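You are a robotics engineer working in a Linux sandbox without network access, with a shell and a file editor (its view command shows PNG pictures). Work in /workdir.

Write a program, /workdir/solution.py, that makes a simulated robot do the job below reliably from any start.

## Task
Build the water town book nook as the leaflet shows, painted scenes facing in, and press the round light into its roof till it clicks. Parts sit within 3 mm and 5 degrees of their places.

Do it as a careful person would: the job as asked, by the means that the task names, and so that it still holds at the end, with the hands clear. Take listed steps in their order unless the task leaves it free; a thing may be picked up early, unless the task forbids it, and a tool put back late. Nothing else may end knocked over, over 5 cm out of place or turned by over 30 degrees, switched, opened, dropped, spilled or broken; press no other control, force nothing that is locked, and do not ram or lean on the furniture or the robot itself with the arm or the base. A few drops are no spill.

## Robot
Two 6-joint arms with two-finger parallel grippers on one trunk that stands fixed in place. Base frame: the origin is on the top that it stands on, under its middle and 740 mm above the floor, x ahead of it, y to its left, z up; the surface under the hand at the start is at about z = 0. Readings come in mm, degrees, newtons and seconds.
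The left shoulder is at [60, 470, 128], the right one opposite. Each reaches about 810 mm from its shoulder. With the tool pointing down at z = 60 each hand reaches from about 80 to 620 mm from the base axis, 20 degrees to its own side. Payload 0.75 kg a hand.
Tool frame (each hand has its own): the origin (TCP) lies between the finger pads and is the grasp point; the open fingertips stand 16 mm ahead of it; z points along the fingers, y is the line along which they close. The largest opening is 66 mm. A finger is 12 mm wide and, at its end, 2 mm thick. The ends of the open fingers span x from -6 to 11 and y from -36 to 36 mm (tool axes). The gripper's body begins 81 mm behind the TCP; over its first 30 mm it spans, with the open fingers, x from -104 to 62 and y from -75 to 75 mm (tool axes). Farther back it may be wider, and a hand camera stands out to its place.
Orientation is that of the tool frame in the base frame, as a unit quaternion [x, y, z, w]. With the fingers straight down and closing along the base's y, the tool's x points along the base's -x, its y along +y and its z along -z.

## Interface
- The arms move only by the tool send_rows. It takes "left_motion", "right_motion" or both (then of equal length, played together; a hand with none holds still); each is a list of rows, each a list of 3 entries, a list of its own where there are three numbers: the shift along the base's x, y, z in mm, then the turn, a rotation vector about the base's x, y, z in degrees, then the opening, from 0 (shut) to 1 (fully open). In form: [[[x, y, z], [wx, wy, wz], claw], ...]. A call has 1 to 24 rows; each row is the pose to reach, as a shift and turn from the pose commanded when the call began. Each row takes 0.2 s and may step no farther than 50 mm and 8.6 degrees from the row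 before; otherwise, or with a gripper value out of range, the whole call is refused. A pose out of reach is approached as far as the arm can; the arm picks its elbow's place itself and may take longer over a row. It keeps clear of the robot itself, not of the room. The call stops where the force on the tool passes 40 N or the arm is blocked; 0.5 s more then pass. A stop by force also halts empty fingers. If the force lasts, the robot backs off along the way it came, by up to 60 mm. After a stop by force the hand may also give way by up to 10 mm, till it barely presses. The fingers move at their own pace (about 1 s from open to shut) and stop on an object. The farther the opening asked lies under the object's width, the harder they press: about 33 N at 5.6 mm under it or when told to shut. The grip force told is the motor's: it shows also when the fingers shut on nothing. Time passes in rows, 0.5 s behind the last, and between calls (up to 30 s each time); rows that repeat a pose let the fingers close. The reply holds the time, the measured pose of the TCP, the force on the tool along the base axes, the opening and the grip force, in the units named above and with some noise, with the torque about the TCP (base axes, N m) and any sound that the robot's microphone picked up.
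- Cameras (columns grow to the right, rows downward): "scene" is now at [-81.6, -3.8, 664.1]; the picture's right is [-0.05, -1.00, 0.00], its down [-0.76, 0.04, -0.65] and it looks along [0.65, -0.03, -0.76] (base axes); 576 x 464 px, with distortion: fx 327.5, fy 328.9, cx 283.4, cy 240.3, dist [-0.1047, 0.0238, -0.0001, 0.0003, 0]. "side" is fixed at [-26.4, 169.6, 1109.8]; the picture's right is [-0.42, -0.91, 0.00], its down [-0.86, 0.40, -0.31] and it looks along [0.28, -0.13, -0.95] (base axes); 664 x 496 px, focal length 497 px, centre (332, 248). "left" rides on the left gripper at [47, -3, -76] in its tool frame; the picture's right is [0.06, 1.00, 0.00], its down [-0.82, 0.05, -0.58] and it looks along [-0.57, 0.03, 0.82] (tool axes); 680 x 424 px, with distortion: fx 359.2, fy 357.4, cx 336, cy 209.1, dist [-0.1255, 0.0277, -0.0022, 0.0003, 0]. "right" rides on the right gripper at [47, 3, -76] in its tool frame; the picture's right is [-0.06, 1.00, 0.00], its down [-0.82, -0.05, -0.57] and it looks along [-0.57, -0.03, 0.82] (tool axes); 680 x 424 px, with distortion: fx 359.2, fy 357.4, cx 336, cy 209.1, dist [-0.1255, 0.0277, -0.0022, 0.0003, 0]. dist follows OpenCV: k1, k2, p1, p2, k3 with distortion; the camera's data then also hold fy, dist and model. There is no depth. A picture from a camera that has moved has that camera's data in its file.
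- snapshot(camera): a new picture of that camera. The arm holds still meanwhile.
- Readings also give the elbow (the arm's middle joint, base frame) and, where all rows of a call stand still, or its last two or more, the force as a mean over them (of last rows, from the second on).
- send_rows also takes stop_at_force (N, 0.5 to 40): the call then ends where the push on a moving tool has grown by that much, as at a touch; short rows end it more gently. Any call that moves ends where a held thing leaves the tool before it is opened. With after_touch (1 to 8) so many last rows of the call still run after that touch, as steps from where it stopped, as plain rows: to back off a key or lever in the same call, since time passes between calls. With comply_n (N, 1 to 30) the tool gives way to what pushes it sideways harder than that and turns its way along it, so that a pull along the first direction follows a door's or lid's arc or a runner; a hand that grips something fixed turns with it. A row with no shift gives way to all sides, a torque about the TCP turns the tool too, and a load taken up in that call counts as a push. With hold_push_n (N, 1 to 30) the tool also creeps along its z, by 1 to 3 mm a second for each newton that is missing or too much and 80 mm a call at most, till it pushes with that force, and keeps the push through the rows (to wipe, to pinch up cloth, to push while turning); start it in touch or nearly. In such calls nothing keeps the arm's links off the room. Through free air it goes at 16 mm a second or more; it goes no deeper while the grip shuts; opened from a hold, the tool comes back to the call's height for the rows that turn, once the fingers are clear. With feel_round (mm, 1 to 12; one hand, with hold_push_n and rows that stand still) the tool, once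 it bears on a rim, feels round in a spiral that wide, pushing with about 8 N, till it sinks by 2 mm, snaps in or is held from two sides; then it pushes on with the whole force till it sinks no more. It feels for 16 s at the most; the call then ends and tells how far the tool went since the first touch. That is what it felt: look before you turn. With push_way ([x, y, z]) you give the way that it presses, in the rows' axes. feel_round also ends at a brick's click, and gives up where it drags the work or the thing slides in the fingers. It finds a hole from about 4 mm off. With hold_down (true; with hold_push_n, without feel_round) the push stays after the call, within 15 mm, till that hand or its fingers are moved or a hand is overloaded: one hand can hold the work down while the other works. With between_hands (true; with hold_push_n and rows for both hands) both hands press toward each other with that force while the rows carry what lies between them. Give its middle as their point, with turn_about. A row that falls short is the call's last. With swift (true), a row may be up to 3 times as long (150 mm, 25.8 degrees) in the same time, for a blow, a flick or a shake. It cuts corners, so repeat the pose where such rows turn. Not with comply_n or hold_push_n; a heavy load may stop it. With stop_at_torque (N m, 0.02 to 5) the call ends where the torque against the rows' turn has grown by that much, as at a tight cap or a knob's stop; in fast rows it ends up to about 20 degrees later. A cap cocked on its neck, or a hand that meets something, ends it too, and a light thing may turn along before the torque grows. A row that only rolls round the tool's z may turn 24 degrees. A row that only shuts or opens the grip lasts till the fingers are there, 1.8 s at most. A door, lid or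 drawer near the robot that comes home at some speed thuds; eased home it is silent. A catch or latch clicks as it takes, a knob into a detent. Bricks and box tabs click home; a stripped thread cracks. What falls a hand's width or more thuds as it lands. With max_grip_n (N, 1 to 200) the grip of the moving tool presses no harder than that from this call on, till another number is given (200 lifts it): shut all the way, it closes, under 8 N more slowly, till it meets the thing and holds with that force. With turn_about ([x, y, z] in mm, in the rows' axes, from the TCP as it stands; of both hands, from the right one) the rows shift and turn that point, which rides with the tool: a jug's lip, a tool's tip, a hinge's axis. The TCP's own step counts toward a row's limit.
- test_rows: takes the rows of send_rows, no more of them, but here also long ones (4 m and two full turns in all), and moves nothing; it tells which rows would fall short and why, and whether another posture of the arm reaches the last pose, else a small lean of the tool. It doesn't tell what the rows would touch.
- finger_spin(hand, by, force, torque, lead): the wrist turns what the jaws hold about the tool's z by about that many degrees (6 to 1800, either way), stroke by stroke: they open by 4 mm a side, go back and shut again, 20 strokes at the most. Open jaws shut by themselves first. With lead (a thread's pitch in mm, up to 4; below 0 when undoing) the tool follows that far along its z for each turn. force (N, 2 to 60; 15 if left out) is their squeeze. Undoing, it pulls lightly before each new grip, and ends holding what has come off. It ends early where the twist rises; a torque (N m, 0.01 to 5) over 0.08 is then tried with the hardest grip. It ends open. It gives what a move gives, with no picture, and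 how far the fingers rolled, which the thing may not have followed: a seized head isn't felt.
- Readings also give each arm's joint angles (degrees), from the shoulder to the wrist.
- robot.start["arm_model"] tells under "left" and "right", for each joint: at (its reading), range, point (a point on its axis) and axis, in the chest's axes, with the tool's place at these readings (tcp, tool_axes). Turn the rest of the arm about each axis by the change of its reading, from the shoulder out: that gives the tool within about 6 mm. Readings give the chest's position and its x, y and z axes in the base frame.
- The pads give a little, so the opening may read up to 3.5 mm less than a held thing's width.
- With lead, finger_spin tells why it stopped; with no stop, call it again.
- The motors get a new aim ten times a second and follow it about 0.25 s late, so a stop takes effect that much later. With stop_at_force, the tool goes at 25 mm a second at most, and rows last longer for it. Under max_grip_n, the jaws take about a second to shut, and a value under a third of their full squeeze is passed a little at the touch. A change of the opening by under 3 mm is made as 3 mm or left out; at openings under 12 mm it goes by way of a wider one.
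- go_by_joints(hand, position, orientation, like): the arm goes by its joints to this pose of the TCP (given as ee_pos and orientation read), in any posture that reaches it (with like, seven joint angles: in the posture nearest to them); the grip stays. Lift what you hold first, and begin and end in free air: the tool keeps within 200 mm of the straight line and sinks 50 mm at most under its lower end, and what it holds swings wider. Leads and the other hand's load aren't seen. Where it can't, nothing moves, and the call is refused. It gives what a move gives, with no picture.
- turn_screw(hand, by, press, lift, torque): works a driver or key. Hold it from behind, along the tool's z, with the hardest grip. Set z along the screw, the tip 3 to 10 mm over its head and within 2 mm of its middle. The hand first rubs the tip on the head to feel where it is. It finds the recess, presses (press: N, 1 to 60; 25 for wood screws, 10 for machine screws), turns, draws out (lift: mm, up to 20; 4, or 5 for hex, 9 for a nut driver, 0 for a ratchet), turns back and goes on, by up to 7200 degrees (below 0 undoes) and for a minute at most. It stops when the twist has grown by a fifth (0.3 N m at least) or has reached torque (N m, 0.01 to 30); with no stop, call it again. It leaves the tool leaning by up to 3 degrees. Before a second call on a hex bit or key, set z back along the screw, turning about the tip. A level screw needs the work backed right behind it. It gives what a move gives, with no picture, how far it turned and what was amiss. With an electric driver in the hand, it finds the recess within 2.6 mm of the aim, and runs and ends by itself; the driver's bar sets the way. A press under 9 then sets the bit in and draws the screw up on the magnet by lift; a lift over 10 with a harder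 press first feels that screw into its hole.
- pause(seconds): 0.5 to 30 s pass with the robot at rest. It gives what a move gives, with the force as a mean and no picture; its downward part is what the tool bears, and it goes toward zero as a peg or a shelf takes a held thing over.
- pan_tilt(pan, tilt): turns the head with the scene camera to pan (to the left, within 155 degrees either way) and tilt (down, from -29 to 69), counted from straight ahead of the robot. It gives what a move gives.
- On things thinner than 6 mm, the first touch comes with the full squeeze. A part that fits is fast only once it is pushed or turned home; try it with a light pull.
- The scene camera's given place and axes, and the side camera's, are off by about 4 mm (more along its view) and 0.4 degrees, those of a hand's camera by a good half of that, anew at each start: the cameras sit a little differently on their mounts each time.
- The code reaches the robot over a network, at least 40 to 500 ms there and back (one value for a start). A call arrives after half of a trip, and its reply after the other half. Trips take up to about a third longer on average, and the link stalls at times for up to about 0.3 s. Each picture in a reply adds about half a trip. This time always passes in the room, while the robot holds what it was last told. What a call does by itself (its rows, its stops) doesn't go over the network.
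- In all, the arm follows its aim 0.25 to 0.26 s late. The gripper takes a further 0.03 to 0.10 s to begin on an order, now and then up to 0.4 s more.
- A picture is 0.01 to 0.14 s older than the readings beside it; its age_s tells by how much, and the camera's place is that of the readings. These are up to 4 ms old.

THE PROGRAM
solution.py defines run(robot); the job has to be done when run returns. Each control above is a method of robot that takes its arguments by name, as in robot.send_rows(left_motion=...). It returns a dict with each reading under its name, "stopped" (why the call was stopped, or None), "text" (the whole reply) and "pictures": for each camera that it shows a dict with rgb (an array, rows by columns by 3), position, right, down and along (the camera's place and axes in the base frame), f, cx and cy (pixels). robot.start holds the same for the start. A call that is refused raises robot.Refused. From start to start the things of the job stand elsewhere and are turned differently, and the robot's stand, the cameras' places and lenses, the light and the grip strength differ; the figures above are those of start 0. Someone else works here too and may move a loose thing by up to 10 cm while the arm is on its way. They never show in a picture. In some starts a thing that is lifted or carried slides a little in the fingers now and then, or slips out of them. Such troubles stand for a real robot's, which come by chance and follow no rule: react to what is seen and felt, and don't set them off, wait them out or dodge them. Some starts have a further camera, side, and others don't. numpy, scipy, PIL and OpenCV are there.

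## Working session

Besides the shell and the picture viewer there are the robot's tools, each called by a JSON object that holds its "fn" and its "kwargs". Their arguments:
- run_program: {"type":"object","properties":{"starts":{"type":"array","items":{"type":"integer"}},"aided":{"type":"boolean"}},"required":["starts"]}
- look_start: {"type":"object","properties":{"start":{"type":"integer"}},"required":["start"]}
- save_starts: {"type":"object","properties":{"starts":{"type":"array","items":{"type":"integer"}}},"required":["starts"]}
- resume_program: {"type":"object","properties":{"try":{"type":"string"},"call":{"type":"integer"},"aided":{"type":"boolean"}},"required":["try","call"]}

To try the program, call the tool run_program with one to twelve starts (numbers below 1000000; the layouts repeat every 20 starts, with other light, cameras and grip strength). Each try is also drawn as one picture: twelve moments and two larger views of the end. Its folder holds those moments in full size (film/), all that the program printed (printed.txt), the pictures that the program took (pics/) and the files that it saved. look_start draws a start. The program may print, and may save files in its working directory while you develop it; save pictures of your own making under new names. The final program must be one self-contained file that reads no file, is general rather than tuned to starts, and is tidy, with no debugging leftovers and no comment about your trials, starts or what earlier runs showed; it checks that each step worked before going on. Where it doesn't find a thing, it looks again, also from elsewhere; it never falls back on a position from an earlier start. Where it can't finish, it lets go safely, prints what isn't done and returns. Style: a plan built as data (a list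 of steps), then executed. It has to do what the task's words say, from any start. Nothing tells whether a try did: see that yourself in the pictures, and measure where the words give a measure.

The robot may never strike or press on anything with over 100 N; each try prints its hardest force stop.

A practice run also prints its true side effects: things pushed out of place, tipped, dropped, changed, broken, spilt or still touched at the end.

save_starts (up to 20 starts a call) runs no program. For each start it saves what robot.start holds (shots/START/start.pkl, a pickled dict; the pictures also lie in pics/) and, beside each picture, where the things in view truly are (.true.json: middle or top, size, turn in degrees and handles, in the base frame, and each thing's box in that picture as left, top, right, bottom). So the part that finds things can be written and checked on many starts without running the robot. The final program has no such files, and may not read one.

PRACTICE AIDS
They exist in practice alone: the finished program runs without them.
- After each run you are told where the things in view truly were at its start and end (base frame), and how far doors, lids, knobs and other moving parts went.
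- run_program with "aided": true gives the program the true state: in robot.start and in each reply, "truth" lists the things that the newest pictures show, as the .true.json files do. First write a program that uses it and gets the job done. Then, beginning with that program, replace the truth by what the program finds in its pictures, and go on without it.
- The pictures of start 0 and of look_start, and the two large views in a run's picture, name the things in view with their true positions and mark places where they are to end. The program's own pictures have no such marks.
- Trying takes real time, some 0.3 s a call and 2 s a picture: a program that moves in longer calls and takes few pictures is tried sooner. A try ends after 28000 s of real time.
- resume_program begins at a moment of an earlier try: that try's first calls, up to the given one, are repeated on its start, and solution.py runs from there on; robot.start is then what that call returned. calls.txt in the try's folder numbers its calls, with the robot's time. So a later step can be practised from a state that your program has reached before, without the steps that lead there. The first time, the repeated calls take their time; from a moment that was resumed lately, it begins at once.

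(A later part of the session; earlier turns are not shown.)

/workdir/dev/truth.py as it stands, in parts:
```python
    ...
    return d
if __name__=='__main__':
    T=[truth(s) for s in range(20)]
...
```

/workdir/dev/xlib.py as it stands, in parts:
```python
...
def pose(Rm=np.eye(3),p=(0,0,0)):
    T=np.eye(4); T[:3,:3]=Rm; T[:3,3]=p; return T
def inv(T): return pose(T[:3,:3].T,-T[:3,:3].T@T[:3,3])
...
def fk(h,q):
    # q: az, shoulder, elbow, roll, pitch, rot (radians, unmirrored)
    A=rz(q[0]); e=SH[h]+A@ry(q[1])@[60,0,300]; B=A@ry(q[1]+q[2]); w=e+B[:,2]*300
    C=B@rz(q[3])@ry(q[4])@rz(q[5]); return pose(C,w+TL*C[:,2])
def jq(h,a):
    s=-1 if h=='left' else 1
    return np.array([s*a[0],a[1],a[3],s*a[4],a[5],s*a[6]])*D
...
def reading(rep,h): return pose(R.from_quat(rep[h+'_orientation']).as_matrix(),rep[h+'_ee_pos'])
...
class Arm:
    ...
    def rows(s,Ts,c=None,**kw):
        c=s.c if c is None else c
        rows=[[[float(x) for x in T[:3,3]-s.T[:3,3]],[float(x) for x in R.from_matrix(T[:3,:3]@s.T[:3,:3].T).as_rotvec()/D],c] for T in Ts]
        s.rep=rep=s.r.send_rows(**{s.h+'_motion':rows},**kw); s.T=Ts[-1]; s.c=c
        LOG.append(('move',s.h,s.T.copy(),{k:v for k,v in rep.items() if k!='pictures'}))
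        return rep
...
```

```bash
cd /workdir; head -22 runs/003_start0/printed.txt; python3 - <<'E'
import sys; sys.path.insert(0,'/workdir/dev')
from xlib import *
L=pickle.load(open('runs/003_start0/log.pkl','rb'))
seen=set()
for i,e in enumerate(L):
    if e[0]=='move':
        rep=e[3]; h=e[1]
        extra=[l for l in rep['text'].split('\n') if not l.startswith(('clock','left_','right_','chest','head','left joints','right joints'))]
        err=(reading(rep,h)[:3,3]-e[2][:3,3])
        if extra: print(i,h,err.round(),rep['stopped'],extra, [k for k in rep if k not in seen]); 
        seen|=set(rep)
print(seen)
E
```

```text
plinth [323. -35. 204.] [327.0, -40.7, 195.2] [53.9, 42.2, 0.0, 32.7, 11.9, 113.7, 58.5] 4.9
plinth [320. -29. 175.] [324.2, -44.9, 161.9] [53.9, 38.5, 0.0, 45.8, 11.0, 105.0, 53.1] 7.8
plinth [ 320. -123.  145.] [318.4, -137.2, 147.0] [34.5, 6.8, 0.0, 107.3, 46.2, 63.0, 5.1] 12.1
plinth [218. -35. 159.] [222.9, -52.9, 226.4] [83.9, 3.6, 0.0, 95.3, -40.1, 66.4, 175.5] 17.1
plinth [298. -57. 171.] [305.7, -72.0, 231.5] [53.6, 11.3, 0.0, 76.7, 11.3, 77.7, 90.8] 21.5
plinth [359. -74. 164.] [348.0, -84.0, 219.0] [42.8, 30.6, 0.0, 51.6, 26.8, 104.9, 19.6] 26.4
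holes [378. -35.  95.] [362.1, -58.5, 148.1] [51.0, 26.7, 0.0, 67.9, 7.0, 78.8, 132.0] 33.0
holes [288. -35.  95.] [273.9, -57.4, 156.5] [60.3, 15.9, 0.0, 83.1, 5.6, 72.8, 140.7] 37.4
holes [242. -35.  98.] [227.7, -57.7, 157.4] [81.5, 7.8, 0.0, 101.0, -37.1, 60.3, 174.8] 39.3
holes [320. -68.  98.] [303.7, -89.9, 165.3] [43.5, 8.7, 0.0, 98.5, 37.6, 62.2, 16.1] 45.3
bridge [ 162. -214.   71.] [145.2, -237.9, 141.5] [72.5, -52.7, 0.0, 165.6, -25.6, 7.5, 114.8] 50.5
bridge [ 196. -163.   92.] [178.7, -184.4, 162.2] [60.4, -8.5, 0.0, 113.0, 11.2, 75.2, 83.0] 55.9
bridge [ 219. -193.   82.] [202.3, -215.2, 151.2] [36.9, 4.1, 0.0, 112.4, 36.4, 93.6, -39.9] 62.5
bridge [ 195. -209.   82.] [179.9, -230.6, 151.3] [31.3, -21.1, 0.0, 138.6, 50.4, 67.6, -14.8] 67.7
beam [ 463. -279.  105.] [446.1, -301.0, 173.7] [3.6, 21.5, 0.0, 85.2, 46.6, 95.3, -25.2] 73.1
beam [ 439. -209.  115.] [423.4, -232.7, 179.6] [31.0, 3.9, 0.0, 96.3, 5.3, 62.7, 99.5] 79.1
beam [ 394. -217.   93.] [380.0, -242.1, 156.8] [43.0, -14.1, 0.0, 133.6, -51.3, 19.2, 152.6] 81.0
roof [ 332. -325.  213.] [317.6, -346.7, 280.0] [18.3, -15.4, 0.0, 97.2, 10.6, 95.6, 100.6] 85.4
roof [ 217. -325.  148.] [199.9, -348.2, 216.6] [89.0, -56.0, 0.0, 143.9, -44.3, 79.9, 168.3] 89.5
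roof [ 334. -325.  114.] [316.4, -346.5, 183.1] [19.7, -18.8, 0.0, 118.9, 9.1, 71.9, 98.2] 94.0
redwall [ 348. -420.  293.] [331.5, -441.3, 359.7] [-2.1, -14.3, 0.0, 80.4, 11.9, 109.9, 83.4] 97.8
redwall [ 318. -347.  262.] [304.5, -370.7, 331.6] [44.7, -22.3, 0.0, 97.8, -30.9, 99.1, 174.9] 101.3
2 right [ 3. -8. -1.] None ['right hand out of reach, approached as far as the arm can: row 2 (row 2: joint 5 at its end (1 is at the shoulder); short by 7.0 mm and 2.0 degrees)'] ['right hand out of reach, approached as far as the arm can']
5 right [ 3. -7. -1.] None ['right hand out of reach, approached as far as the arm can: row 1 (row 1: joint 5 at its end (1 is at the shoulder); short by 3.0 mm and 0.0 degrees)'] []
6 right [  6. -15.  -2.] None ['right hand out of reach, approached as far as the arm can: row 1 (row 1: joint 5 at its end (1 is at the shoulder); short by 2.0 mm and 4.0 degrees)'] []
15 right [  5. -18.  68.] None ['right hand out of reach, approached as far as the arm can: row 1 (row 1: joint 6 at its end (1 is at the shoulder); short by 19.0 mm and 0.0 degrees)'] []
22 right [-10.  -7.  65.] None ['right hand out of reach, approached as far as the arm can: row 10 (row 10: joint 5 at its end (1 is at the shoulder); short by 8.0 mm and 9.0 degrees)'] []
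26 right [-13. -22.  61.] None ['right hand out of reach, approached as far as the arm can: row 15 (row 15: the arm is stretched; short by 3.0 mm and 4.0 degrees)'] []
81 right [-14. -23.  70.] None ['right hand out of reach, approached as far as the arm can: row 9 (row 9: joint 6 at its end (1 is at the shoulder); short by 3.0 mm and 2.0 degrees)'] []
85 right [-17. -20.  66.] None ['right hand out of reach, approached as far as the arm can: row 1 (row 1: joint 5 at its end (1 is at the shoulder); short by 7.0 mm and 6.0 degrees)'] []
88 right [-21. -52.  62.] None ['right hand out of reach, approached as far as the arm can: row 14 (row 14: the arm is stretched; short by 35.0 mm and 5.0 degrees)'] []
101 left [-12.  75.  16.] None ['left hand out of reach, approached as far as the arm can: row 9 (row 9: joint 5 at its end (1 is at the shoulder); short by 8.0 mm and 0.0 degrees)'] ['left hand out of reach, approached as far as the arm can']
105 left [-9. 79. 11.] None ['left hand out of reach, approached as far as the arm can: row 1 (row 1: joint 5 at its end (1 is at the shoulder); short by 1.0 mm and 5.0 degrees)'] []
113 left [11. 69. 21.] None ['left hand out of reach, approached as far as the arm can: row 9 (row 9: joint 6 at its end (1 is at the shoulder); short by 26.0 mm and 8.0 degrees)'] []
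114 left [ 10.  68. 187.] None ['left hand out of reach, approached as far as the arm can: row 1 (row 1: joint 6 at its end (1 is at the shoulder); short by 28.0 mm and 0.0 degrees)'] []
126 left [ 11.  66. 213.] None ['left hand out of reach, approached as far as the arm can: row 4 (row 4: joint 6 at its end (1 is at the shoulder); short by 31.0 mm and 0.0 degrees)'] []
134 left [ 12.  66. 172.] None ['left hand out of reach, approached as far as the arm can: row 2 (row 2: joint 5 at its end (1 is at the shoulder); short by 5.0 mm and 0.0 degrees)'] []
153 left [-40. 101. 136.] None ['left hand out of reach, approached as far as the arm can: row 7 (row 7: joint 5 at its end (1 is at the shoulder); short by 18.0 mm and 8.0 degrees)'] []
159 left [-30. 127. 168.] None ['left hand out of reach, approached as far as the arm can: row 6 (row 6: joint 6 at its end (1 is at the shoulder); short by 14.0 mm and 7.0 degrees)'] []
162 left [-46.  96. 162.] None ['left hand out of reach, approached as far as the arm can: row 16 (row 16: joint 5 at its end (1 is at the shoulder); short by 9.0 mm and 7.0 degrees)'] []
{'head pan, tilt', "left joints allow a turn about the tool's z of", 'right_elbow', 'stopped', 'left_ee_pos', 'left_torque', 'right_torque', 'truth', 'clock', 'left_mean force', 'right hand out of reach, approached as far as the arm can', 'left_joint angles', 'right_mean force', 'right_joint angles', 'chest axes', 'right_grip_force', 'left_wrist_force', 'left hand out of reach, approached as far as the arm can', 'text', 'right_wrist_force', "right joints allow a turn about the tool's z of", 'right_ee_pos', 'left_grip_force', 'chest position', 'right_orientation', 'right_gripper_width', 'left_elbow', 'left_gripper_width', 'left_orientation'}
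```

```bash
cd /workdir; cat > dev/sheet.py <<'E'
import sys,pickle,cv2,numpy as np
def snaps(run):
    L=pickle.load(open(f'/workdir/runs/{run}/log.pkl','rb'))
    return [e for e in L if e[0]=='snap']
def sheet(ims,cols,out,labels=None):
    ims=[np.ascontiguousarray(i) for i in ims]
    h=max(i.shape[0] for i in ims); w=max(i.shape[1] for i in ims)
    rows=(len(ims)+cols-1)//cols
    S=np.zeros((rows*h,cols*w,3),np.uint8)
    for k,i in enumerate(ims):
        if labels: cv2.putText(i,str(labels[k]),(4,16),0,0.5,(0,255,255),1)
        S[k//cols*h:k//cols*h+i.shape[0],k%cols*w:k%cols*w+i.shape[1]]=i
    cv2.imwrite(out,S)
if __name__=='__main__':
    S=snaps(sys.argv[1]); idx=[int(a) for a in sys.argv[3:]]
    sheet([S[i][3]['pictures'][S[i][1]]['rgb'][::-1,::-1,::-1] for i in idx],int(sys.argv[2]),'/workdir/v/a.png',[f'{i} {S[i][2]}' for i in idx])
E
python3 dev/sheet.py 003_start0 2 0 2 6 8 9 10
```

```text
(no output)
```

View /workdir/v/a.png

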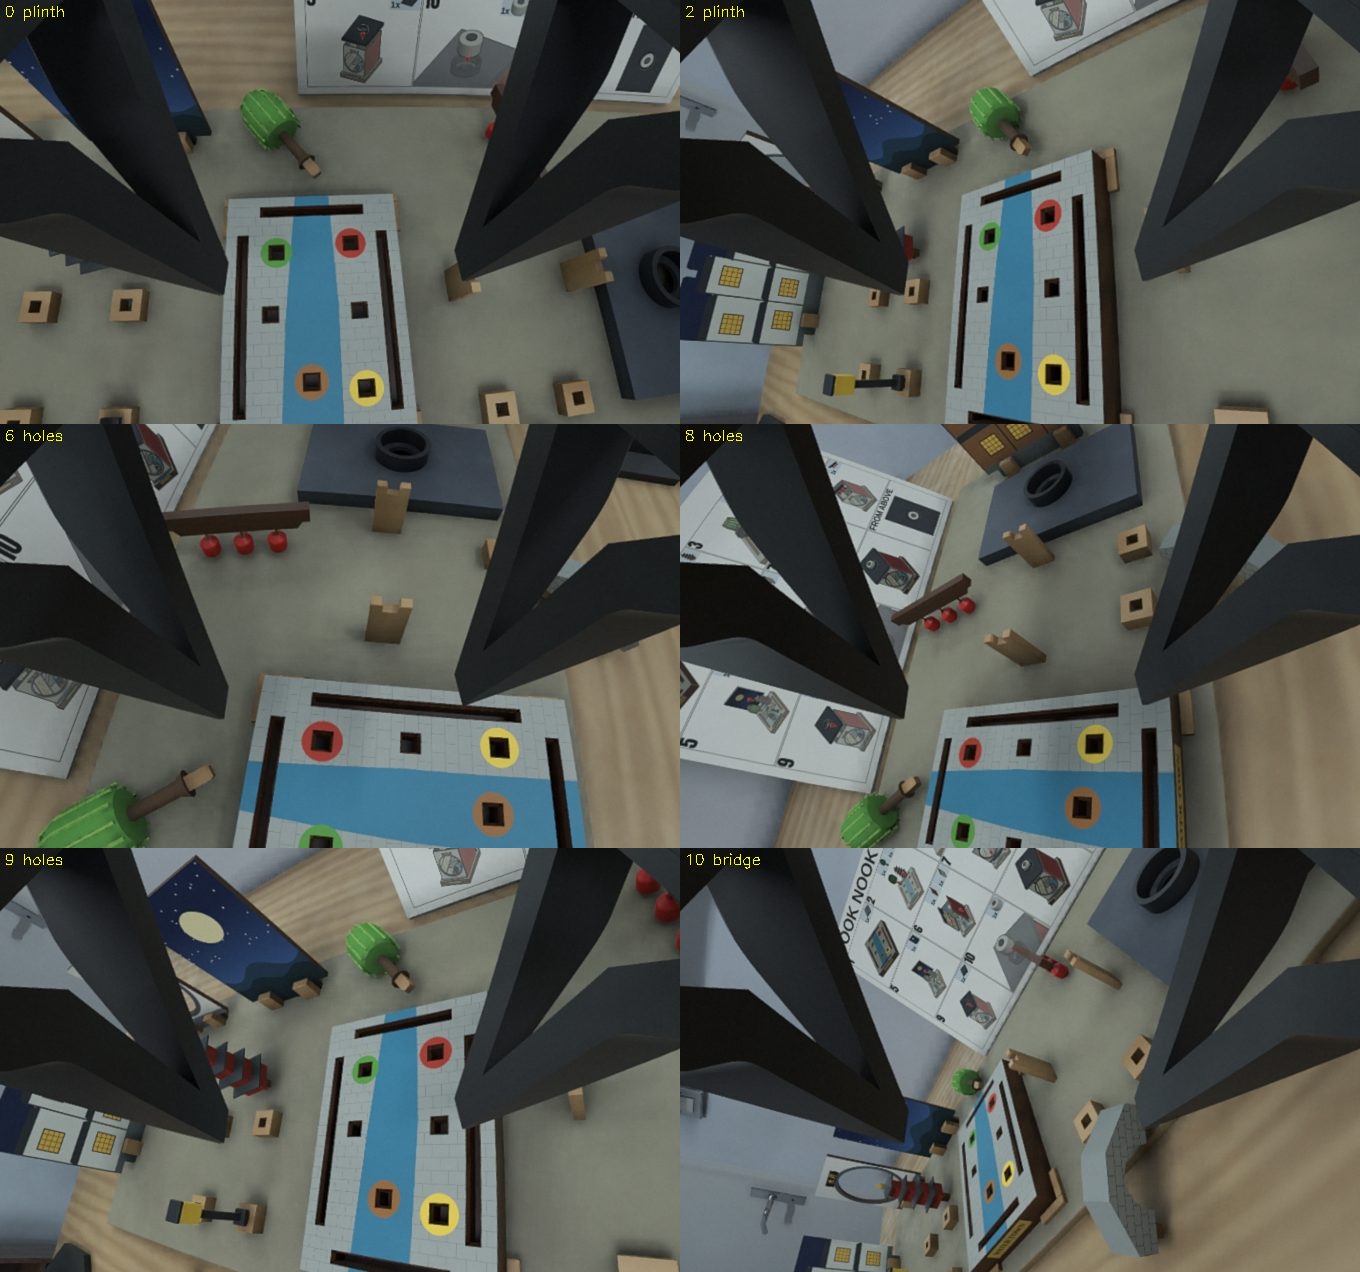

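```bash
cd /workdir; python3 - <<'E'
import sys; sys.path.insert(0,'/workdir/dev')
from xlib import *
from sheet import snaps
S=snaps('003_start0')
np.set_printoptions(suppress=True,linewidth=200)
for e in S[:8]+S[28:33]:
    h=e[1]; rep=e[3]; p=rep['pictures'][h]; T=reading(rep,h)
    C=pose(np.array([p['right'],p['down'],p['along']]).T,p['position'])
    X=inv(T)@C
    q=jq(h,rep[h+'_joint angles']); X2=inv(fk(h,q))@C
    print(h,X[:3,3].round(2),(R.from_matrix(X[:3,:3]).as_rotvec()/D).round(2),X2[:3,3].round(2),(R.from_matrix(X2[:3,:3]).as_rotvec()/D).round(2),p['age_s'],p['position'],rep[h+'_ee_pos'])
print(S[0][3]['truth'][0]); print(S[0][3]['pictures']['right']['right'])
E
```

```text
Traceback (most recent call last):
  File "<stdin>", line 7, in <module>
  File "/workdir/dev/xlib.py", line 28, in reading
    def reading(rep,h): return pose(R.from_quat(rep[h+'_orientation']).as_matrix(),rep[h+'_ee_pos'])
                                                ~~~^^^^^^^^^^^^^^^^^^
KeyError: 'right_orientation'
```

```bash
cd /workdir; python3 - <<'E'
import sys; sys.path.insert(0,'/workdir/dev')
from xlib import *
L=pickle.load(open('runs/003_start0/log.pkl','rb'))
np.set_printoptions(suppress=True,linewidth=200)
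n=0
for i,e in enumerate(L):
    if e[0]!='snap': continue
    h=e[1]; rep=L[i-1][3]; p=e[3]['pictures'][h]; T=reading(rep,h)
    if n==0: print({k:v for k,v in e[3].items() if k not in('pictures','truth')}, e[3]['truth'][:1], p['right'])
    n+=1
    if n%4: continue
    C=pose(np.array([p['right'],p['down'],p['along']]).T,p['position'])
    X=inv(T)@C
    q=jq(h,rep[h+'_joint angles']); X2=inv(fk(h,q))@C
    print(h,X[:3,3].round(2),(R.from_matrix(X[:3,:3]).as_rotvec()/D).round(2),X2[:3,3].round(2),(R.from_matrix(X2[:3,:3]).as_rotvec()/D).round(2),p['age_s'],p['position'],rep[h+'_ee_pos'])
E
```

```text
{'stopped': None, 'text': 'taken', 'taken': ''} [{'name': 'red pagoda', 'centre': [375.0, 115.0, 59.0], 'size': [34.0, 34.0, 100.0], 'yaw': -77.0, 'tilt': 0, 'foot_top_z': [9.0, 109.0]}] [ 0.0683  0.9972 -0.0298]
right [ 45.84   3.38 -75.77] [-26.85 -28.53  90.21] [ 45.5    3.17 -75.9 ] [-26.8  -28.57  90.33] 0.033 [168.9 -25.  290.9] [222.9, -52.9, 226.4]
right [ 46.26   3.5  -76.26] [-26.88 -28.6   90.26] [ 45.87   3.14 -76.47] [-26.86 -28.53  90.22] 0.03 [271.4 -24.9 239.6] [273.9, -57.4, 156.5]
right [ 45.74   2.3  -75.92] [-26.78 -28.45  90.17] [ 46.22   1.93 -75.66] [-26.85 -28.54  90.24] 0.048 [ 151.  -170.7  245.3] [178.7, -184.4, 162.2]
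right [ 45.82   3.64 -75.76] [-26.77 -28.5   90.2 ] [ 45.6    2.97 -75.55] [-26.83 -28.57  90.26] 0.047 [ 394.6 -205.9  259. ] [423.4, -232.7, 179.6]
right [ 46.14   3.57 -75.94] [-26.85 -28.52  90.22] [ 45.85   3.06 -75.82] [-26.84 -28.59  90.35] 0.035 [ 306.  -315.5  265.8] [316.4, -346.5, 183.1]
right [ 45.84   2.77 -76.18] [-26.87 -28.44  90.27] [ 46.26   2.65 -76.14] [-26.9  -28.47  90.26] 0.037 [394.1 -63.8 260.8] [432.1, -76.0, 181.3]
left [ 46.77  -2.85 -76.79] [-28.07 -26.52  83.7 ] [ 47.35  -2.55 -77.25] [-28.1  -26.67  83.56] 0.051 [279.7  38.7 257.6] [308.3, 42.6, 172.4]
left [ 46.65  -2.91 -76.11] [-28.12 -26.38  83.58] [ 47.1   -2.88 -75.96] [-28.19 -26.44  83.62] 0.042 [199.4 343.7 306.9] [195.5, 274.8, 250.2]
left [ 46.76  -3.19 -75.15] [-28.11 -26.54  83.62] [ 46.25  -2.75 -75.29] [-28.17 -26.51  83.67] 0.023 [237.7 158.3 335.3] [310.8, 181.7, 291.1]
left [ 46.61  -3.45 -75.56] [-28.08 -26.41  83.72] [ 46.3   -2.93 -75.29] [-28.23 -26.46  83.58] 0.023 [293.2 345.  447.9] [361.0, 350.0, 390.7]
left [ 46.65  -3.2  -76.07] [-28.12 -26.42  83.65] [ 47.06  -3.11 -75.77] [-28.17 -26.47  83.58] 0.046 [266.2 551.6 481.8] [319.0, 529.1, 413.4]
```

```bash
mkdir -p /workdir/src; cd /workdir; cat > src/a_geom.py <<'E'
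"""Builds the water town book nook. Lengths are in mm, poses are 4 x 4 matrices."""
import itertools
from dataclasses import dataclass, field

import cv2
import numpy as np
from scipy.spatial import ConvexHull
from scipy.spatial.transform import Rotation

DEG = np.pi / 180
HANDS = ("left", "right")
OTHER = {"left": "right", "right": "left"}
RNG = np.random.default_rng(1)


class Trouble(Exception):
    """A step did not work."""


# ------------------------------------------------------------------ poses

def frame(rotation=np.eye(3), position=(0, 0, 0)):
    pose = np.eye(4)
    pose[:3, :3] = rotation
    pose[:3, 3] = position
    return pose


def shift(x=0, y=0, z=0):
    return frame(position=(x, y, z))


def spin(axis, angle):
    """Rotation matrices about a coordinate axis, for one angle or an array of them (radians)."""
    i = "xyz".index(axis)
    j, k = (i + 1) % 3, (i + 2) % 3
    matrix = np.zeros(np.shape(angle) + (3, 3))
    matrix[..., i, i] = 1
    matrix[..., j, j] = matrix[..., k, k] = np.cos(angle)
    matrix[..., k, j] = np.sin(angle)
    matrix[..., j, k] = -np.sin(angle)
    return matrix


def turn(axis, degrees):
    return frame(spin(axis, degrees * DEG))


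def inv(pose):
    return frame(pose[:3, :3].T, -pose[:3, :3].T @ pose[:3, 3])


def apply(pose, points):
    return np.asarray(points) @ pose[:3, :3].T + pose[:3, 3]


def unit(vectors):
    return vectors / np.maximum(np.linalg.norm(vectors, axis=-1, keepdims=True), 1e-9)


def nudge(six):
    """The pose of a shift and a rotation vector."""
    return frame(cv2.Rodrigues(np.asarray(six[3:], float))[0], six[:3])


def as_six(pose):
    return np.r_[pose[:3, 3], Rotation.from_matrix(pose[:3, :3]).as_rotvec()]


def gap(a, b):
    """How far two poses lie apart, in mm and in degrees."""
    six = as_six(inv(a) @ b)
    return np.linalg.norm(six[:3]), np.linalg.norm(six[3:]) / DEG


def blend(a, b, share):
    return a @ nudge(share * as_six(inv(a) @ b))


def heading(pose):
    return np.arctan2(pose[1, 0] - pose[0, 1], pose[0, 0] + pose[1, 1]) / DEG


E
cat > src/b_kin.py <<'E'
# ------------------------------------------------------------------ the arms' kinematics

UPPER_ARM = np.array([60.0, 0, 300])
FOREARM, HAND_LENGTH = 300.0, 199.7
JOINT_LOW = np.array([-170, -95, 10, -168, 14, -168]) * DEG
JOINT_HIGH = np.array([170, 66, 165, 168, 121, 168]) * DEG
DOWN = turn("y", 180)


def chain(shoulder, joints):
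    """Frames of upper arm, forearm, wrist link and tool, for an array of joint angles."""
    q = np.moveaxis(np.asarray(joints), -1, 0)
    upper = spin("z", q[0]) @ spin("y", q[1])
    fore = upper @ spin("y", q[2])
    link = fore @ spin("z", q[3]) @ spin("y", q[4])
    elbow = shoulder + upper @ UPPER_ARM
    wrist = elbow + FOREARM * fore[..., 2]
    tip = wrist + HAND_LENGTH * link[..., 2]
    poses = np.zeros((4,) + q[0].shape + (4, 4))
    poses[..., 3, 3] = 1
    for pose, rotation, position in zip(poses, (upper, fore, link, link @ spin("z", q[5])),
                                        (shoulder, elbow, wrist, tip)):
        pose[..., :3, :3] = rotation
        pose[..., :3, 3] = position
    return poses


def solve_joints(shoulder, tools):
    """Joint angles for an array of tool poses; not a number where the wrist is out of reach."""
    wrist = tools[..., :3, 3] - HAND_LENGTH * tools[..., :3, 2] - shoulder
    x, y, z = np.moveaxis(wrist, -1, 0)
    reach, upper = np.linalg.norm(wrist, axis=-1), np.linalg.norm(UPPER_ARM)
    slope = np.arctan2(np.hypot(x, y), z)
    with np.errstate(invalid="ignore"):
        rise = np.arccos((upper**2 + reach**2 - FOREARM**2) / (2 * upper * reach))
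        fall = np.arccos((FOREARM**2 + reach**2 - upper**2) / (2 * FOREARM * reach))
    waist = np.arctan2(y, x)
    lift = slope - rise - np.arctan2(UPPER_ARM[0], UPPER_ARM[2])
    rest = np.swapaxes(spin("z", waist) @ spin("y", slope + fall), -1, -2) @ tools[..., :3, :3]
    return np.stack([waist, lift, slope + fall - lift,
                     np.arctan2(rest[..., 1, 2], rest[..., 0, 2]),
                     np.arccos(np.clip(rest[..., 2, 2], -1, 1)),
                     np.arctan2(rest[..., 2, 1], -rest[..., 2, 0])], axis=-1)


def joint_room(joints):
    """Degrees left to the nearest end of a joint's working range."""
    room = np.minimum(joints - JOINT_LOW, JOINT_HIGH - joints).min(axis=-1) / DEG
    return np.nan_to_num(room, nan=-99)


E
cat > dev/x2.py <<'E'
import pickle
LOG=[]
SH={'left':np.array([60,470,128.]),'right':np.array([60,-470,128.])}
def reading(rep,h): return frame(Rotation.from_quat(rep[h+'_orientation']).as_matrix(),rep[h+'_ee_pos'])
GS=[(0,s*y,z,r) for s in(-1,1) for y,z,r in[(35,8,10),(38,-10,13),(42,-35,18),(45,-62,24)]]+[(0,y,-108,40) for y in(-48,0,48)]+[(-82,0,-104,34),(-50,0,-115,28),(47,0,-80,24),(0,0,-160,42),(0,0,-200,48)]
GS=np.array(GS,float)
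def spheres(h,Q):
    U,F,W,T=chain(SH[h],np.atleast_2d(Q))
    def ap(T,p): return np.einsum('nij,kj->nki',T[:,:3,:3],p)+T[:,None,:3,3]
    fa=np.array([[0,0,z] for z in range(0,300,45)],float); ua=np.array([[0,0,z] for z in range(120,330,60)],float)
    return np.concatenate([ap(T,GS[:,:3]),ap(F,fa),ap(U,ua)],1),np.r_[GS[:,3],[45]*len(fa),[45]*len(ua)]
class World:
    def __init__(s,truth):
        s.B=[]
        for t in truth:
            if t['name']=='nook kit board':
                c=t['centre']; s.B.append((shift(c[0],c[1],4),np.array([150,420,5.]))); s.B.append((shift(340,c[1]-147,28),np.array([20,60,28.]))); continue
            sz=np.array(t['size'],float); T=shift(*t['centre'])@turn('z',t['yaw'])
            if t['tilt']>45: sz=np.array([sz[2],sz[2],sz[0]])
            s.B.append((T,sz/2))
        s.B.append((shift(-30,0,350),np.array([70,45,400.])))
        s.Ti=np.array([inv(b[0]) for b in s.B]); s.H=np.array([b[1] for b in s.B])
    def clear(s,h,Q,qo):
        P,r=spheres(h,Q)
        L=np.einsum('bij,nkj->nkbi',s.Ti[:,:3,:3],P)+s.Ti[:,:3,3]
        d=(np.linalg.norm(np.maximum(np.abs(L)-s.H,0),axis=-1).min(-1)-r).min(-1)
        d=np.minimum(d,(P[...,2]-r).min(-1))
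        Po,ro=spheres(OTHER[h],qo)
        d2=(np.linalg.norm(P[:,:,None]-Po[0],axis=-1)-r[:,None]-ro).min((1,2))-10
        return np.minimum(d,d2)
WT=np.array([600,550,400,200,220,110.])
def line(a,b,step=12):
    n=max(1,int(np.ceil(np.abs((b-a)*WT).max()/step))); return a+(b-a)*np.linspace(0,1,n+1)[1:,None]
def route(W,h,a,b,qo,m=14):
    m=min(m,W.clear(h,a,qo)[0]-1,W.clear(h,b,qo)[0]-1)
    ok=lambda x,y:W.clear(h,line(x,y),qo).min()>m
    if ok(a,b): return [b]
    best=None
    for k in range(300):
        v=[]
        for q in (a,b):
            T=chain(SH[h],q)[3]; v.append(solve_joints(SH[h],shift(*(RNG.normal(size=3)*[40,40,50]+[-15,0,90]))@T))
        if min(joint_room(np.array(v)))<0: continue
        if ok(a,v[0]) and ok(v[1],b) and ok(*v): return v+[b]
    return None
class Arm:
    def __init__(s, robot, hand,W):
        s.r=robot; s.h=hand; s.T=reading(robot.start,hand); s.c=1.0; s.rep=robot.start; s.W=W
    @property
    def q(s): return solve_joints(SH[s.h],s.T)
    def rows(s,Ts,c=None,**kw):
        c=s.c if c is None else c
        rows=[[[float(x) for x in T[:3,3]-s.T[:3,3]],[float(x) for x in Rotation.from_matrix(T[:3,:3]@s.T[:3,:3].T).as_rotvec()/DEG],c] for T in Ts]
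        s.rep=rep=s.r.send_rows(**{s.h+'_motion':rows},**kw); s.T=Ts[-1]; s.c=c
        LOG.append(('move',s.h,s.T.copy(),{k:v for k,v in rep.items() if k not in('pictures','truth')}))
        extra=[l for l in rep['text'].split('\n') if not l.startswith(('clock','left_','right_','chest','head','left joints','right joints'))]
        if extra or rep['stopped']:
            print('!!',extra,rep['stopped']); s.T=reading(rep,s.h)
        return rep
    def go(s,qb,c=None):
        path=route(s.W,s.h,s.q,qb,s.o.q)
        if path is None: print('no route'); return False
        Ts=[]; a=s.q
        for b in path:
            st=40
            while True:
                seg=list(chain(SH[s.h],np.r_[[a],line(a,b,st)])[3])
                if all(gap(x,y)[0]<45 and gap(x,y)[1]<8.3 for x,y in zip(seg,seg[1:])): break
                st*=.9
            Ts+=seg[1:]+[seg[-1]]; a=b
        for i in range(0,len(Ts),24): s.rows(Ts[i:i+24],c)
        return True
    def snap(s,tag='',cam=None):
        cam=cam or s.h
        rep=s.r.snapshot(camera=cam)
        LOG.append(('snap',cam,tag,rep)); return rep
    def look(s,tag,P,az,el,dist,snap=True):
        """camera looks along azimuth az, el degrees below the horizon"""
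        best=None
        for dd in (0,20,40,70,100):
          C=[]
          for off in (16,22,28):
            for roll in range(-180,180,10):
              for da,de in((0,0),(8,0),(-8,0),(0,8),(0,-6),(16,6),(-16,6)):
                V=shift(*P)@turn('z',az+da)@turn('y',el+de-90)@DOWN@turn('z',roll)@shift(z=-dist-dd)
                C.append((V@turn('y',off)@shift(-47,0,76),abs(roll)*.05+abs(da)+abs(de)+abs(off-22)*.3))
          Q=solve_joints(SH[s.h],np.array([c[0] for c in C])); cost=np.array([c[1] for c in C])
          k=np.flatnonzero(joint_room(Q)>0)
          if len(k): k=k[s.W.clear(s.h,Q[k],s.o.q)>16]
          if len(k):
              best=Q[k[np.argmin(cost[k]+np.abs(Q[k]-s.q).sum(1))]]; break
        if best is None: print(tag,az,el,'no view'); return
        if s.go(best):
            if snap: s.snap(tag)
            print(tag,az,el,dist+dd,(best/DEG).round(),(reading(s.rep,s.h)[:3,3]-s.T[:3,3]).round(1),s.rep['clock'])
def setup(robot):
    W=World(robot.start['truth']); L=Arm(robot,'left',W); Rr=Arm(robot,'right',W); L.o=Rr; Rr.o=L
    return L,Rr,{t['name']:np.array(t['centre']) for t in robot.start['truth']}
def park(A): A.go(solve_joints(SH[A.h],shift(200,380*(1 if A.h=='left' else -1),300)@turn('z',-30 if A.h=='left' else 30)@DOWN))
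def save(): pickle.dump(LOG,open('log.pkl','wb'))
E
cat src/a_geom.py src/b_kin.py dev/x2.py > solution.py; cat >> solution.py <<'E'
def run(robot):
    L,Rr,P=setup(robot)
    pl=P['nook plinth']+[0,0,11]
    if P['red pagoda'][0]==375 and P['red pagoda'][1]==115:
        park(L); A=Rr
        for it in [('plinth',pl,30,85,240),('plinth',pl,90,60,220),('plinth',pl,0,50,220),('plinth',pl,135,60,220),('plinth',pl,45,40,220),
          ('holes',pl+[45,0,0],45,88,135),('holes',pl+[-45,0,0],45,88,135),('holes',pl+[-45,0,0],0,50,140),('holes',pl+[30,0,0],90,50,140)]: A.look(*it)
        p=P['arched bridge']
        for az,el in[(56,20),(56,88),(146,35),(100,40),(10,40)]: A.look('bridge',p,az,el,140)
        p=P['lantern beam']
        for az,el in[(100,25),(100,88),(10,40),(55,45)]: A.look('beam',p,az,el,160)
        p=P['nook roof']
        for az,el,d in[(0,88,260),(0,40,230),(0,88,140),(0,50,140),(0,15,200)]: A.look('roof',p,az,el,d)
        p=P['red side wall']
        for az,el,d in[(0,70,260),(-60,40,260),(-90,50,230),(80,45,260),(0,25,220)]: A.look('red',p,az,el,d)
        p=P['willow tree']
        for az,el,d in[(36,88,160),(36,40,160),(90,50,160)]: A.look('tree',p,az,el,d)
        A.look('stands',[300,-180,20],30,55,200); A.look('stands',[300,-180,20],100,55,200)
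        park(Rr)
    elif P['red pagoda'][0]==408:
        park(Rr); A=L
        for it in [('plinth',pl,-30,75,240),('plinth',pl,-90,55,220),('plinth',pl,0,50,220),('plinth',pl,-45,40,220)]: A.look(*it)
        p=P['canal boat']
        for az,el in[(0,20),(0,88),(-90,25),(-45,45)]: A.look('boat',p,az,el,130)
        p=P['lamp post']
        for az,el in[(0,20),(-90,25),(-45,45),(-45,85)]: A.look('lamp',p,az,el,150)
        p=P['red pagoda']
        for az,el in[(0,25),(-29,30),(-45,55),(-45,85)]: A.look('pagoda',p,az,el,170)
        p=P['willow tree']
        for az,el in[(36,88),(-54,30),(36,35),(-10,50)]: A.look('tree',p,az,el,150)
        p=P['round light']
        for az,el in[(0,88),(0,25),(-45,50)]: A.look('light',p,az,el,130)
        for n in('night sky panel','moon gate panel'):
            for az,el,d in[(0,35,250),(-40,45,250),(-90,70,240)]: A.look(n,P[n],az,el,d)
        for az,el,d in[(0,70,260),(50,40,260),(-90,40,260),(0,25,220)]: A.look('green',P['green side wall'],az,el,d)
        park(L)
    else:
        # grippers and friction
        L.go(solve_joints(SH['left'],shift(250,60,230)@turn('z',-60)@turn('y',-15)@DOWN))
        c=apply(L.T,[0,0,-60])
        for claw in (1,0):
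            L.rows([L.T]*6,claw); L.snap('own')
            for az,el,d in[(30,0,260),(75,10,260),(120,5,260)]:
                Rr.look('grip',c,az,el,d)
        L.rows([L.T]*6,1)
        park(L)
        Rr.look('plinth',pl,40,70,200)
        q0=Rr.q
        for j in range(6):
            seq=[1,2,3,4,5,6,7,8,7,6,5,4,3,2,1,0,-1,-2,-3,-4,-5,-6,-7,-8,-6,-4,-2,0]
            for i,k in enumerate(seq):
                q=q0.copy(); q[j]+=k*(0.2 if j<3 else 0.3)*DEG
                Rr.rows([chain(SH['right'],q)[3]]*2)
                if i in(7,15,23,27): Rr.snap(f'fr{j}')
    save()
E
```

```text
(no output)
```

{"fn": "run_program", "kwargs": {"starts": [0,3,1], "aided": true}}

```text
start 0: the program ran to its end; ended at 155 s after 75 calls; force stops 0; side effects: none; picture: runs/004_start0/film.png
truly, at the start (base frame, mm): red pagoda middle [375.0, 115.0, 59.0], turned -77.0 degrees; willow tree middle [468.0, -12.0, 27.0], turned 126.0 degrees; lamp post middle [255.0, 100.0, 48.0], turned -90.0 degrees; canal boat middle [171.0, 178.0, 19.0], turned -112.0 degrees; arched bridge middle [189.0, -173.0, 28.0], turned -34.0 degrees; night sky panel middle [475.0, 100.0, 91.0], turned -90.0 degrees; moon gate panel middle [475.0, 250.0, 91.0], turned -90.0 degrees; green side wall middle [350.0, 350.0, 91.0], turned -90.0 degrees; red side wall middle [360.0, -420.0, 91.0], turned 90.0 degrees; lantern beam middle [450.0, -207.0, 31.0], turned 10.0 degrees; nook roof middle [330.0, -325.0, 23.0], turned -90.0 degrees; round light middle [355.0, 397.0, 19.0], turned -25.0 degrees; nook plinth middle [320.0, -35.0, 20.0], turned -90.0 degrees; nook kit board middle [360.0, -35.0, 28.0], turned -90.0 degrees; book nook leaflet middle [625.0, -235.0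, 133.0], turned -90.0 degrees
truly, at the end (base frame, mm): red pagoda middle [375.0, 115.0, 59.0], turned -77.0 degrees; willow tree middle [468.0, -12.0, 27.0], turned 126.0 degrees; lamp post middle [255.0, 100.0, 48.0], turned -90.0 degrees; canal boat middle [171.0, 178.0, 19.0], turned -112.0 degrees; arched bridge middle [189.0, -173.0, 28.0], turned -34.0 degrees; night sky panel middle [475.0, 100.0, 91.0], turned -90.0 degrees; moon gate panel middle [475.0, 250.0, 91.0], turned -90.0 degrees; green side wall middle [350.0, 350.0, 91.0], turned -90.0 degrees; red side wall middle [360.0, -420.0, 91.0], turned 90.0 degrees; lantern beam middle [450.0, -207.0, 31.0], turned 10.0 degrees; nook roof middle [330.0, -325.0, 23.0], turned -90.0 degrees; round light middle [355.0, 397.0, 19.0], turned -25.0 degrees
plinth 30 85 240 [ 53.  44.  33.  14. 115.  48.] [-1.7 -1.7  0.8] 4.8
plinth 90 60 220 [ 54.  17.  83.   5.  74. -37.] [-1.8  1.5 -4. ] 8.0
plinth 0 50 220 [ 74.  20.  81. -18.  74.  78.] [ 1.1 -2.3  4.9] 11.4
plinth 135 60 220 [ 50.  28.  65.   8.  87. -85.] [-3.7 -2.3  1.4] 16.2
plinth 45 40 220 [ 67.  -0. 115. -16.  40.  32.] [ 1.6 -2.5 -0.6] 19.8
holes 45 88 135 [45. 39. 62. 22. 81. 76.] [-4.3 -3.4 -0.3] 23.6
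holes 45 88 135 [ 61.  48.  45.   6. 106.  17.] [ 0.6 -4.7  1.6] 26.8
holes 0 50 140 [ 73.  24.  88. -19.  65.  81.] [-0.2 -3.4 -4.5] 29.5
holes 90 50 140 [ 50.  24.  87.  14.  56. -46.] [-4.6 -4.  -0.6] 32.9
bridge 56 20 140 [  81.  -20.  162. -111.   20.  130.] [-1.6 -0.1 11. ] 40.0
bridge 56 88 140 [ 65.  13. 103.   2.  78.   8.] [-2.1 -0.5  9.7] 45.2
bridge 146 35 140 [  41.    6.  121.   35.   66. -123.] [ 0.9 -2.6  7. ] 50.4
bridge 100 40 140 [ 56. -19. 148.  32.  23. -96.] [-2.4  0.2  9. ] 54.9
bridge 10 40 140 [  95.  -13.  153.  -77.   37. -151.] [-1.8 -0.2  9.4] 63.3
beam 100 25 160 [  15.   10.  116.   51.   43. -121.] [ 0.4 -3.1  7.4] 72.9
beam 100 88 160 [ 44.  27.  78. -20.  80. -72.] [-5.8 -1.5  0.1] 77.1
beam 10 40 160 [ 43.   6. 115. -25.  38.  50.] [-1.9  0.1 -1.7] 81.3
beam 55 45 160 [ 27.   7. 111.  16.  42. -38.] [-3.8 -0.2  7.3] 84.5
roof 0 88 260 [ 23.   4.  94.   8. 101.  23.] [-2.9  0.4 -2.8] 87.2
roof 0 40 230 [ 62. -33. 145. -29.  58.  75.] [-1.5 -1.4  7.2] 90.4
roof 0 88 140 [ 27.  13. 106.   2.  81.   6.] [-6.8 -2.   4. ] 93.8
roof 0 50 140 [ 43. -14. 139. -28.  42.  53.] [-3.2 -0.6 10.2] 98.8
roof 0 15 200 [ 88. -16. 161. -68.  59. 138.] [ 0.3 -1.2  9.3] 103.8
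red 0 70 260 [ 11. -17. 103.   0.  97.  11.] [1.1 0.9 4.9] 112.6
red -60 40 260 [ 51. -10. 108. -26.  92. 112.] [-0.2 -1.   9.5] 115.7
red -90 50 230 [ 33.  -1.  96. -15.  94. 123.] [-3.7 -1.3  4.3] 117.7
red 80 45 260 [ -27.  -11.  106.   22.   92. -108.] [ 1.9 -0.8  3.9] 124.1
red 0 25 220 [-11. -69. 160.  30.  48.   9.] [-1.1 -3.   8.2] 128.2
tree 36 88 160 [  56.   45.   48.  -20.   75. -117.] [-1.6 -3.5 -3.6] 135.3
tree 36 40 160 [ 52.  29.  81. -11.  44.  22.] [-4.7  0.4  4.1] 142.5
tree 90 50 160 [ 43.  30.  77.  17.  47. -92.] [-5.6 -3.4 -2.9] 145.7
stands 30 55 200 [ 57.  -9. 122.  -7.  55.  31.] [ 0.5 -2.   2.9] 149.1
stands 100 55 200 [ 37.  -3. 115.  13.  62. -68.] [-4.5 -3.5  2.8] 151.9

start 3: the program ran to its end; ended at 190 s after 79 calls; force stops 0; side effects: none; picture: runs/004_start3/film.png
truly, at the start (base frame, mm): red pagoda middle [408.0, 68.0, 59.0], turned 61.0 degrees; willow tree middle [368.0, 255.0, 27.0], turned 36.0 degrees; lamp post middle [255.0, 100.0, 48.0], turned -90.0 degrees; canal boat middle [164.0, 79.0, 19.0], turned 176.0 degrees; arched bridge middle [287.0, -195.0, 32.0], turned -105.0 degrees; night sky panel middle [475.0, 100.0, 91.0], turned -90.0 degrees; moon gate panel middle [475.0, 250.0, 91.0], turned -90.0 degrees; green side wall middle [350.0, 350.0, 91.0], turned -90.0 degrees; red side wall middle [360.0, -420.0, 91.0], turned 90.0 degrees; lantern beam middle [451.0, -225.0, 31.0], turned -88.0 degrees; nook roof middle [330.0, -325.0, 23.0], turned -90.0 degrees; round light middle [394.0, 183.0, 22.0], turned -70.0 degrees; nook plinth middle [320.0, -35.0, 20.0], turned -90.0 degrees; nook kit board middle [360.0, -35.0, 28.0], turned -90.0 degrees; book nook leaflet middle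 [625.0, -235.0, 133.0], turned -90.0 degrees
truly, at the end (base frame, mm): red pagoda middle [408.0, 68.0, 59.0], turned 61.0 degrees; willow tree middle [368.0, 255.0, 27.0], turned 36.0 degrees; lamp post middle [255.0, 100.0, 48.0], turned -90.0 degrees; canal boat middle [164.0, 79.0, 19.0], turned 176.0 degrees; arched bridge middle [287.0, -195.0, 32.0], turned -105.0 degrees; night sky panel middle [475.0, 100.0, 91.0], turned -90.0 degrees; moon gate panel middle [475.0, 250.0, 91.0], turned -90.0 degrees; green side wall middle [350.0, 350.0, 91.0], turned -90.0 degrees; red side wall middle [360.0, -420.0, 91.0], turned 90.0 degrees; lantern beam middle [451.0, -225.0, 31.0], turned -88.0 degrees; nook roof middle [330.0, -325.0, 23.0], turned -90.0 degrees; round light middle [394.0, 183.0, 22.0], turned -70.0 degrees
plinth -30 75 240 [-60.  47.  25. -10. 109. -52.] [ 0.8  2.8 -2.3] 6.4
plinth -90 55 220 [-57.  24.  73.  -7.  72.  35.] [-1.6 -0.9 -9.3] 10.1
plinth 0 50 220 [-76.  35.  57.  18.  84. -77.] [-0.5  3.  -2.3] 14.3
plinth -45 40 220 [-71.  11. 100.  17.  45. -36.] [-2.1  0.  -6.8] 17.5
boat 0 20 150 [-110.   17.  128.   73.   65.  164.] [-1.   1.1  5.1] 34.3
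boat 0 88 130 [-65.  16. 103. -16.  63. -77.] [4.8 1.8 4.9] 48.3
boat -90 25 130 [-62.   1. 140. -87.  22. 100.] [1.1 2.3 4. ] 56.4
boat -45 45 130 [-76.  -1. 133.   6.  17. -71.] [-1.4  1.   4.3] 61.8
lamp 0 20 150 [ -91.   13.  117.   57.   62. -133.] [-1.1  1.3  6.4] 66.4
lamp -90 25 150 [-43.  -3. 134. -64.  34.  97.] [ 1.1 -0.1  4.7] 74.8
lamp -45 45 150 [-68.  -2. 120.  14.  41. -32.] [-0.8  5.4  0.7] 78.0
lamp -45 85 150 [-60.  27.  75.  -4.  94. -14.] [0.4 0.  5.3] 83.2
pagoda 0 25 170 [-70.  20.  97.  50.  58. -96.] [-3.5  1.6 -0.4] 88.6
pagoda -29 30 170 [-59.   8. 111.  36.  32. -56.] [-1.1  1.7 -6.6] 91.0
pagoda -45 55 170 [-50.  20.  82.   1.  65.  -5.] [-1.3 -0.7 -9. ] 98.9
pagoda -45 85 170 [-42.  51.  27. -17. 111. -51.] [-2.   0.8 -2.3] 102.5
tree 36 88 150 [-45.  21.  92.  16.  85.  35.] [-4.7  2.2  1.3] 110.4
tree -54 30 220 [-66. -27. 158.  77.  43. -17.] [-1.2  0.1  4.9] 117.8
tree 36 35 150 [ -61.   10.  115.   43.   67. -118.] [-3.4  2.6  2. ] 122.8
tree -10 50 150 [-48.  -3. 125.  28.  45. -38.] [-1.6  0.4 -0.2] 126.2
light 0 88 150 [-52.  27.  82.  20.  82.  53.] [-1.   4.5  1.4] 130.3
light 0 25 150 [-61.  12. 115.  47.  52. -75.] [0.  1.1 4.7] 136.0
light -45 50 130 [-42.   7. 116.   3.  32.  10.] [-3.7  0.5  5.8] 141.0
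night sky panel 0 35 250 [-64.  11.  88.  32.  68. -72.] [-0.   3.5  0.7] 144.4
night sky panel -40 45 250 [-43.   3.  92.   1.  62.  -3.] [ 0.1 -1.1 -5.5] 147.2
night sky panel -90 70 240 [-41.  37.  33.   6. 105.  69.] [-1.  -1.5 -2.9] 151.0
moon gate panel 0 35 250 [-50. -12. 116.  30.  58. -62.] [ 0.2  1.6 -0.5] 156.0
moon gate panel -40 45 250 [-21. -12. 108.  -8.  62.  22.] [-3.7  0.5 -0.3] 159.2
moon gate panel -90 70 240 [-25.  20.  60.   2. 100.  66.] [-0.5  1.1 -1.3] 162.6
green 0 70 260 [-25. -15. 100.  -1.  96. -26.] [2.9 0.8 2.2] 166.4
green 50 40 260 [ -62.   -6.  105.   26.   93. -113.] [-0.3  1.3  5.8] 170.1
green -90 40 260 [ 18. -10. 108. -26.  91. 110.] [-1.4 -1.3  8.2] 178.9
green 0 25 220 [-71. -43. 149.  45.  66. -87.] [-0.3  0.7  3.7] 186.1

start 1: the program ran to its end; ended at 243 s after 218 calls; force stops 0; side effects: none; picture: runs/004_start1/film.png
truly, at the start (base frame, mm): red pagoda middle [392.0, 271.0, 59.0], turned -80.0 degrees; willow tree middle [613.0, 444.0, 18.0], turned 24.0 degrees; lamp post middle [255.0, 100.0, 48.0], turned -90.0 degrees; canal boat middle [200.0, 322.0, 19.0], turned -156.0 degrees; arched bridge middle [227.0, -195.0, 28.0], turned -174.0 degrees; night sky panel middle [475.0, 100.0, 91.0], turned -90.0 degrees; moon gate panel middle [475.0, 250.0, 91.0], turned -90.0 degrees; green side wall middle [350.0, 350.0, 91.0], turned -90.0 degrees; red side wall middle [360.0, -420.0, 91.0], turned 90.0 degrees; lantern beam middle [463.0, -193.0, 31.0], turned -145.0 degrees; nook roof middle [330.0, -325.0, 23.0], turned -90.0 degrees; round light middle [319.0, 294.0, 22.0], turned 174.0 degrees; nook plinth middle [320.0, -35.0, 20.0], turned -90.0 degrees; nook kit board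 middle [360.0, -35.0, 28.0], turned -90.0 degrees; book nook leaflet middle [625.0, -235.0, 133.0], turned -90.0 degrees
truly, at the end (base frame, mm): red pagoda middle [392.0, 271.0, 59.0], turned -80.0 degrees; willow tree middle [613.0, 444.0, 18.0], turned 24.0 degrees; lamp post middle [255.0, 100.0, 48.0], turned -90.0 degrees; canal boat middle [200.0, 322.0, 19.0], turned -156.0 degrees; arched bridge middle [227.0, -195.0, 28.0], turned -174.0 degrees; night sky panel middle [475.0, 100.0, 91.0], turned -90.0 degrees; moon gate panel middle [475.0, 250.0, 91.0], turned -90.0 degrees; green side wall middle [350.0, 350.0, 91.0], turned -90.0 degrees; red side wall middle [360.0, -420.0, 91.0], turned 90.0 degrees; lantern beam middle [463.0, -193.0, 31.0], turned -145.0 degrees; nook roof middle [330.0, -325.0, 23.0], turned -90.0 degrees; round light middle [319.0, 294.0, 22.0], turned 174.0 degrees; nook plinth middle [320.0, -35.0, 20.0], turned -90.0 degrees; nook kit board middle [360.0, -35.0, 28.0], turned -90.0 degrees; book nook leaflet middle [625.0, -235.0, 133.0], turned -90.0 degrees
grip 30 0 260 [ 100.  -14.  129. -113.   44. -156.] [ 1.2 -0.8  7.8] 21.8
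grip 75 10 260 [ 66. -23. 111.  13.  35. -15.] [-1.3 -0.7 -6.3] 30.6
grip 120 5 260 [ 34.  14.  75.  63.  87. -87.] [-1.6 -1.2  0.6] 33.5
grip 30 0 260 [ 100.  -14.  129. -113.   44. -156.] [1.4 0.9 2.2] 45.1
grip 75 10 260 [ 66. -23. 111.  13.  35. -15.] [-3.   1.  -5.7] 53.9
grip 120 5 260 [ 34.  14.  75.  63.  87. -87.] [-1.2 -1.5  0.2] 56.8
plinth 40 70 200 [60. 27. 67.  1. 87. 20.] [-0.5 -4.6  2.7] 66.7
```

```bash
cd /workdir; ls -l --time-style=full-iso runs runs/*/log.pkl
```

```text
-rw-r--r-- 1 agent agent 39548499 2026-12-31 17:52:27.731562151 +0000 runs/003_start0/log.pkl
-rw-r--r-- 1 agent agent 28720236 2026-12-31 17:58:03.939576331 +0000 runs/004_start0/log.pkl
-rw-r--r-- 1 agent agent 29015834 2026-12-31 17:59:01.079578741 +0000 runs/004_start1/log.pkl
-rw-r--r-- 1 agent agent 28725202 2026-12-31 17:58:25.035577221 +0000 runs/004_start3/log.pkl

runs:
total 20
drwxr-xr-x 4 agent agent 4096 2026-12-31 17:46:50.243547916 +0000 002_start0
drwxr-xr-x 4 agent agent 4096 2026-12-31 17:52:36.267562511 +0000 003_start0
drwxr-xr-x 4 agent agent 4096 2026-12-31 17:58:10.755576619 +0000 004_start0
drwxr-xr-x 4 agent agent 4096 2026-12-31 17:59:10.239579128 +0000 004_start1
drwxr-xr-x 4 agent agent 4096 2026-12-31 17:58:38.087577772 +0000 004_start3
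```

```bash
cd /workdir
cat > dev/crop.py <<'E'
import sys; sys.path.insert(0,'/workdir/dev')
from sheet import *
# crop run cols zoom size idx... : crop round the look-at point
S=snaps(sys.argv[1]); cols=int(sys.argv[2]); z=float(sys.argv[3]); n=int(sys.argv[4]); idx=[int(a) for a in sys.argv[5:]]
ims=[]
for i in idx:
    im=S[i][3]['pictures'][S[i][1]]['rgb'][:,:,::-1]
    cy=max(n//2,125); c=im[cy-n//2:cy+n//2,336-n//2:336+n//2][::-1,::-1]
    c=(255*(c/255.)**0.75).astype(np.uint8)
    ims.append(cv2.resize(c,None,fx=z,fy=z,interpolation=cv2.INTER_CUBIC))
sheet(ims,cols,'/workdir/v/a.png',[f'{i} {S[i][2]}' for i in idx])
E
python3 dev/crop.py 004_start3 4 1.6 260 4 5 6 7 8 9 10 11 12 13 14 15
```

```text
(no output)
```

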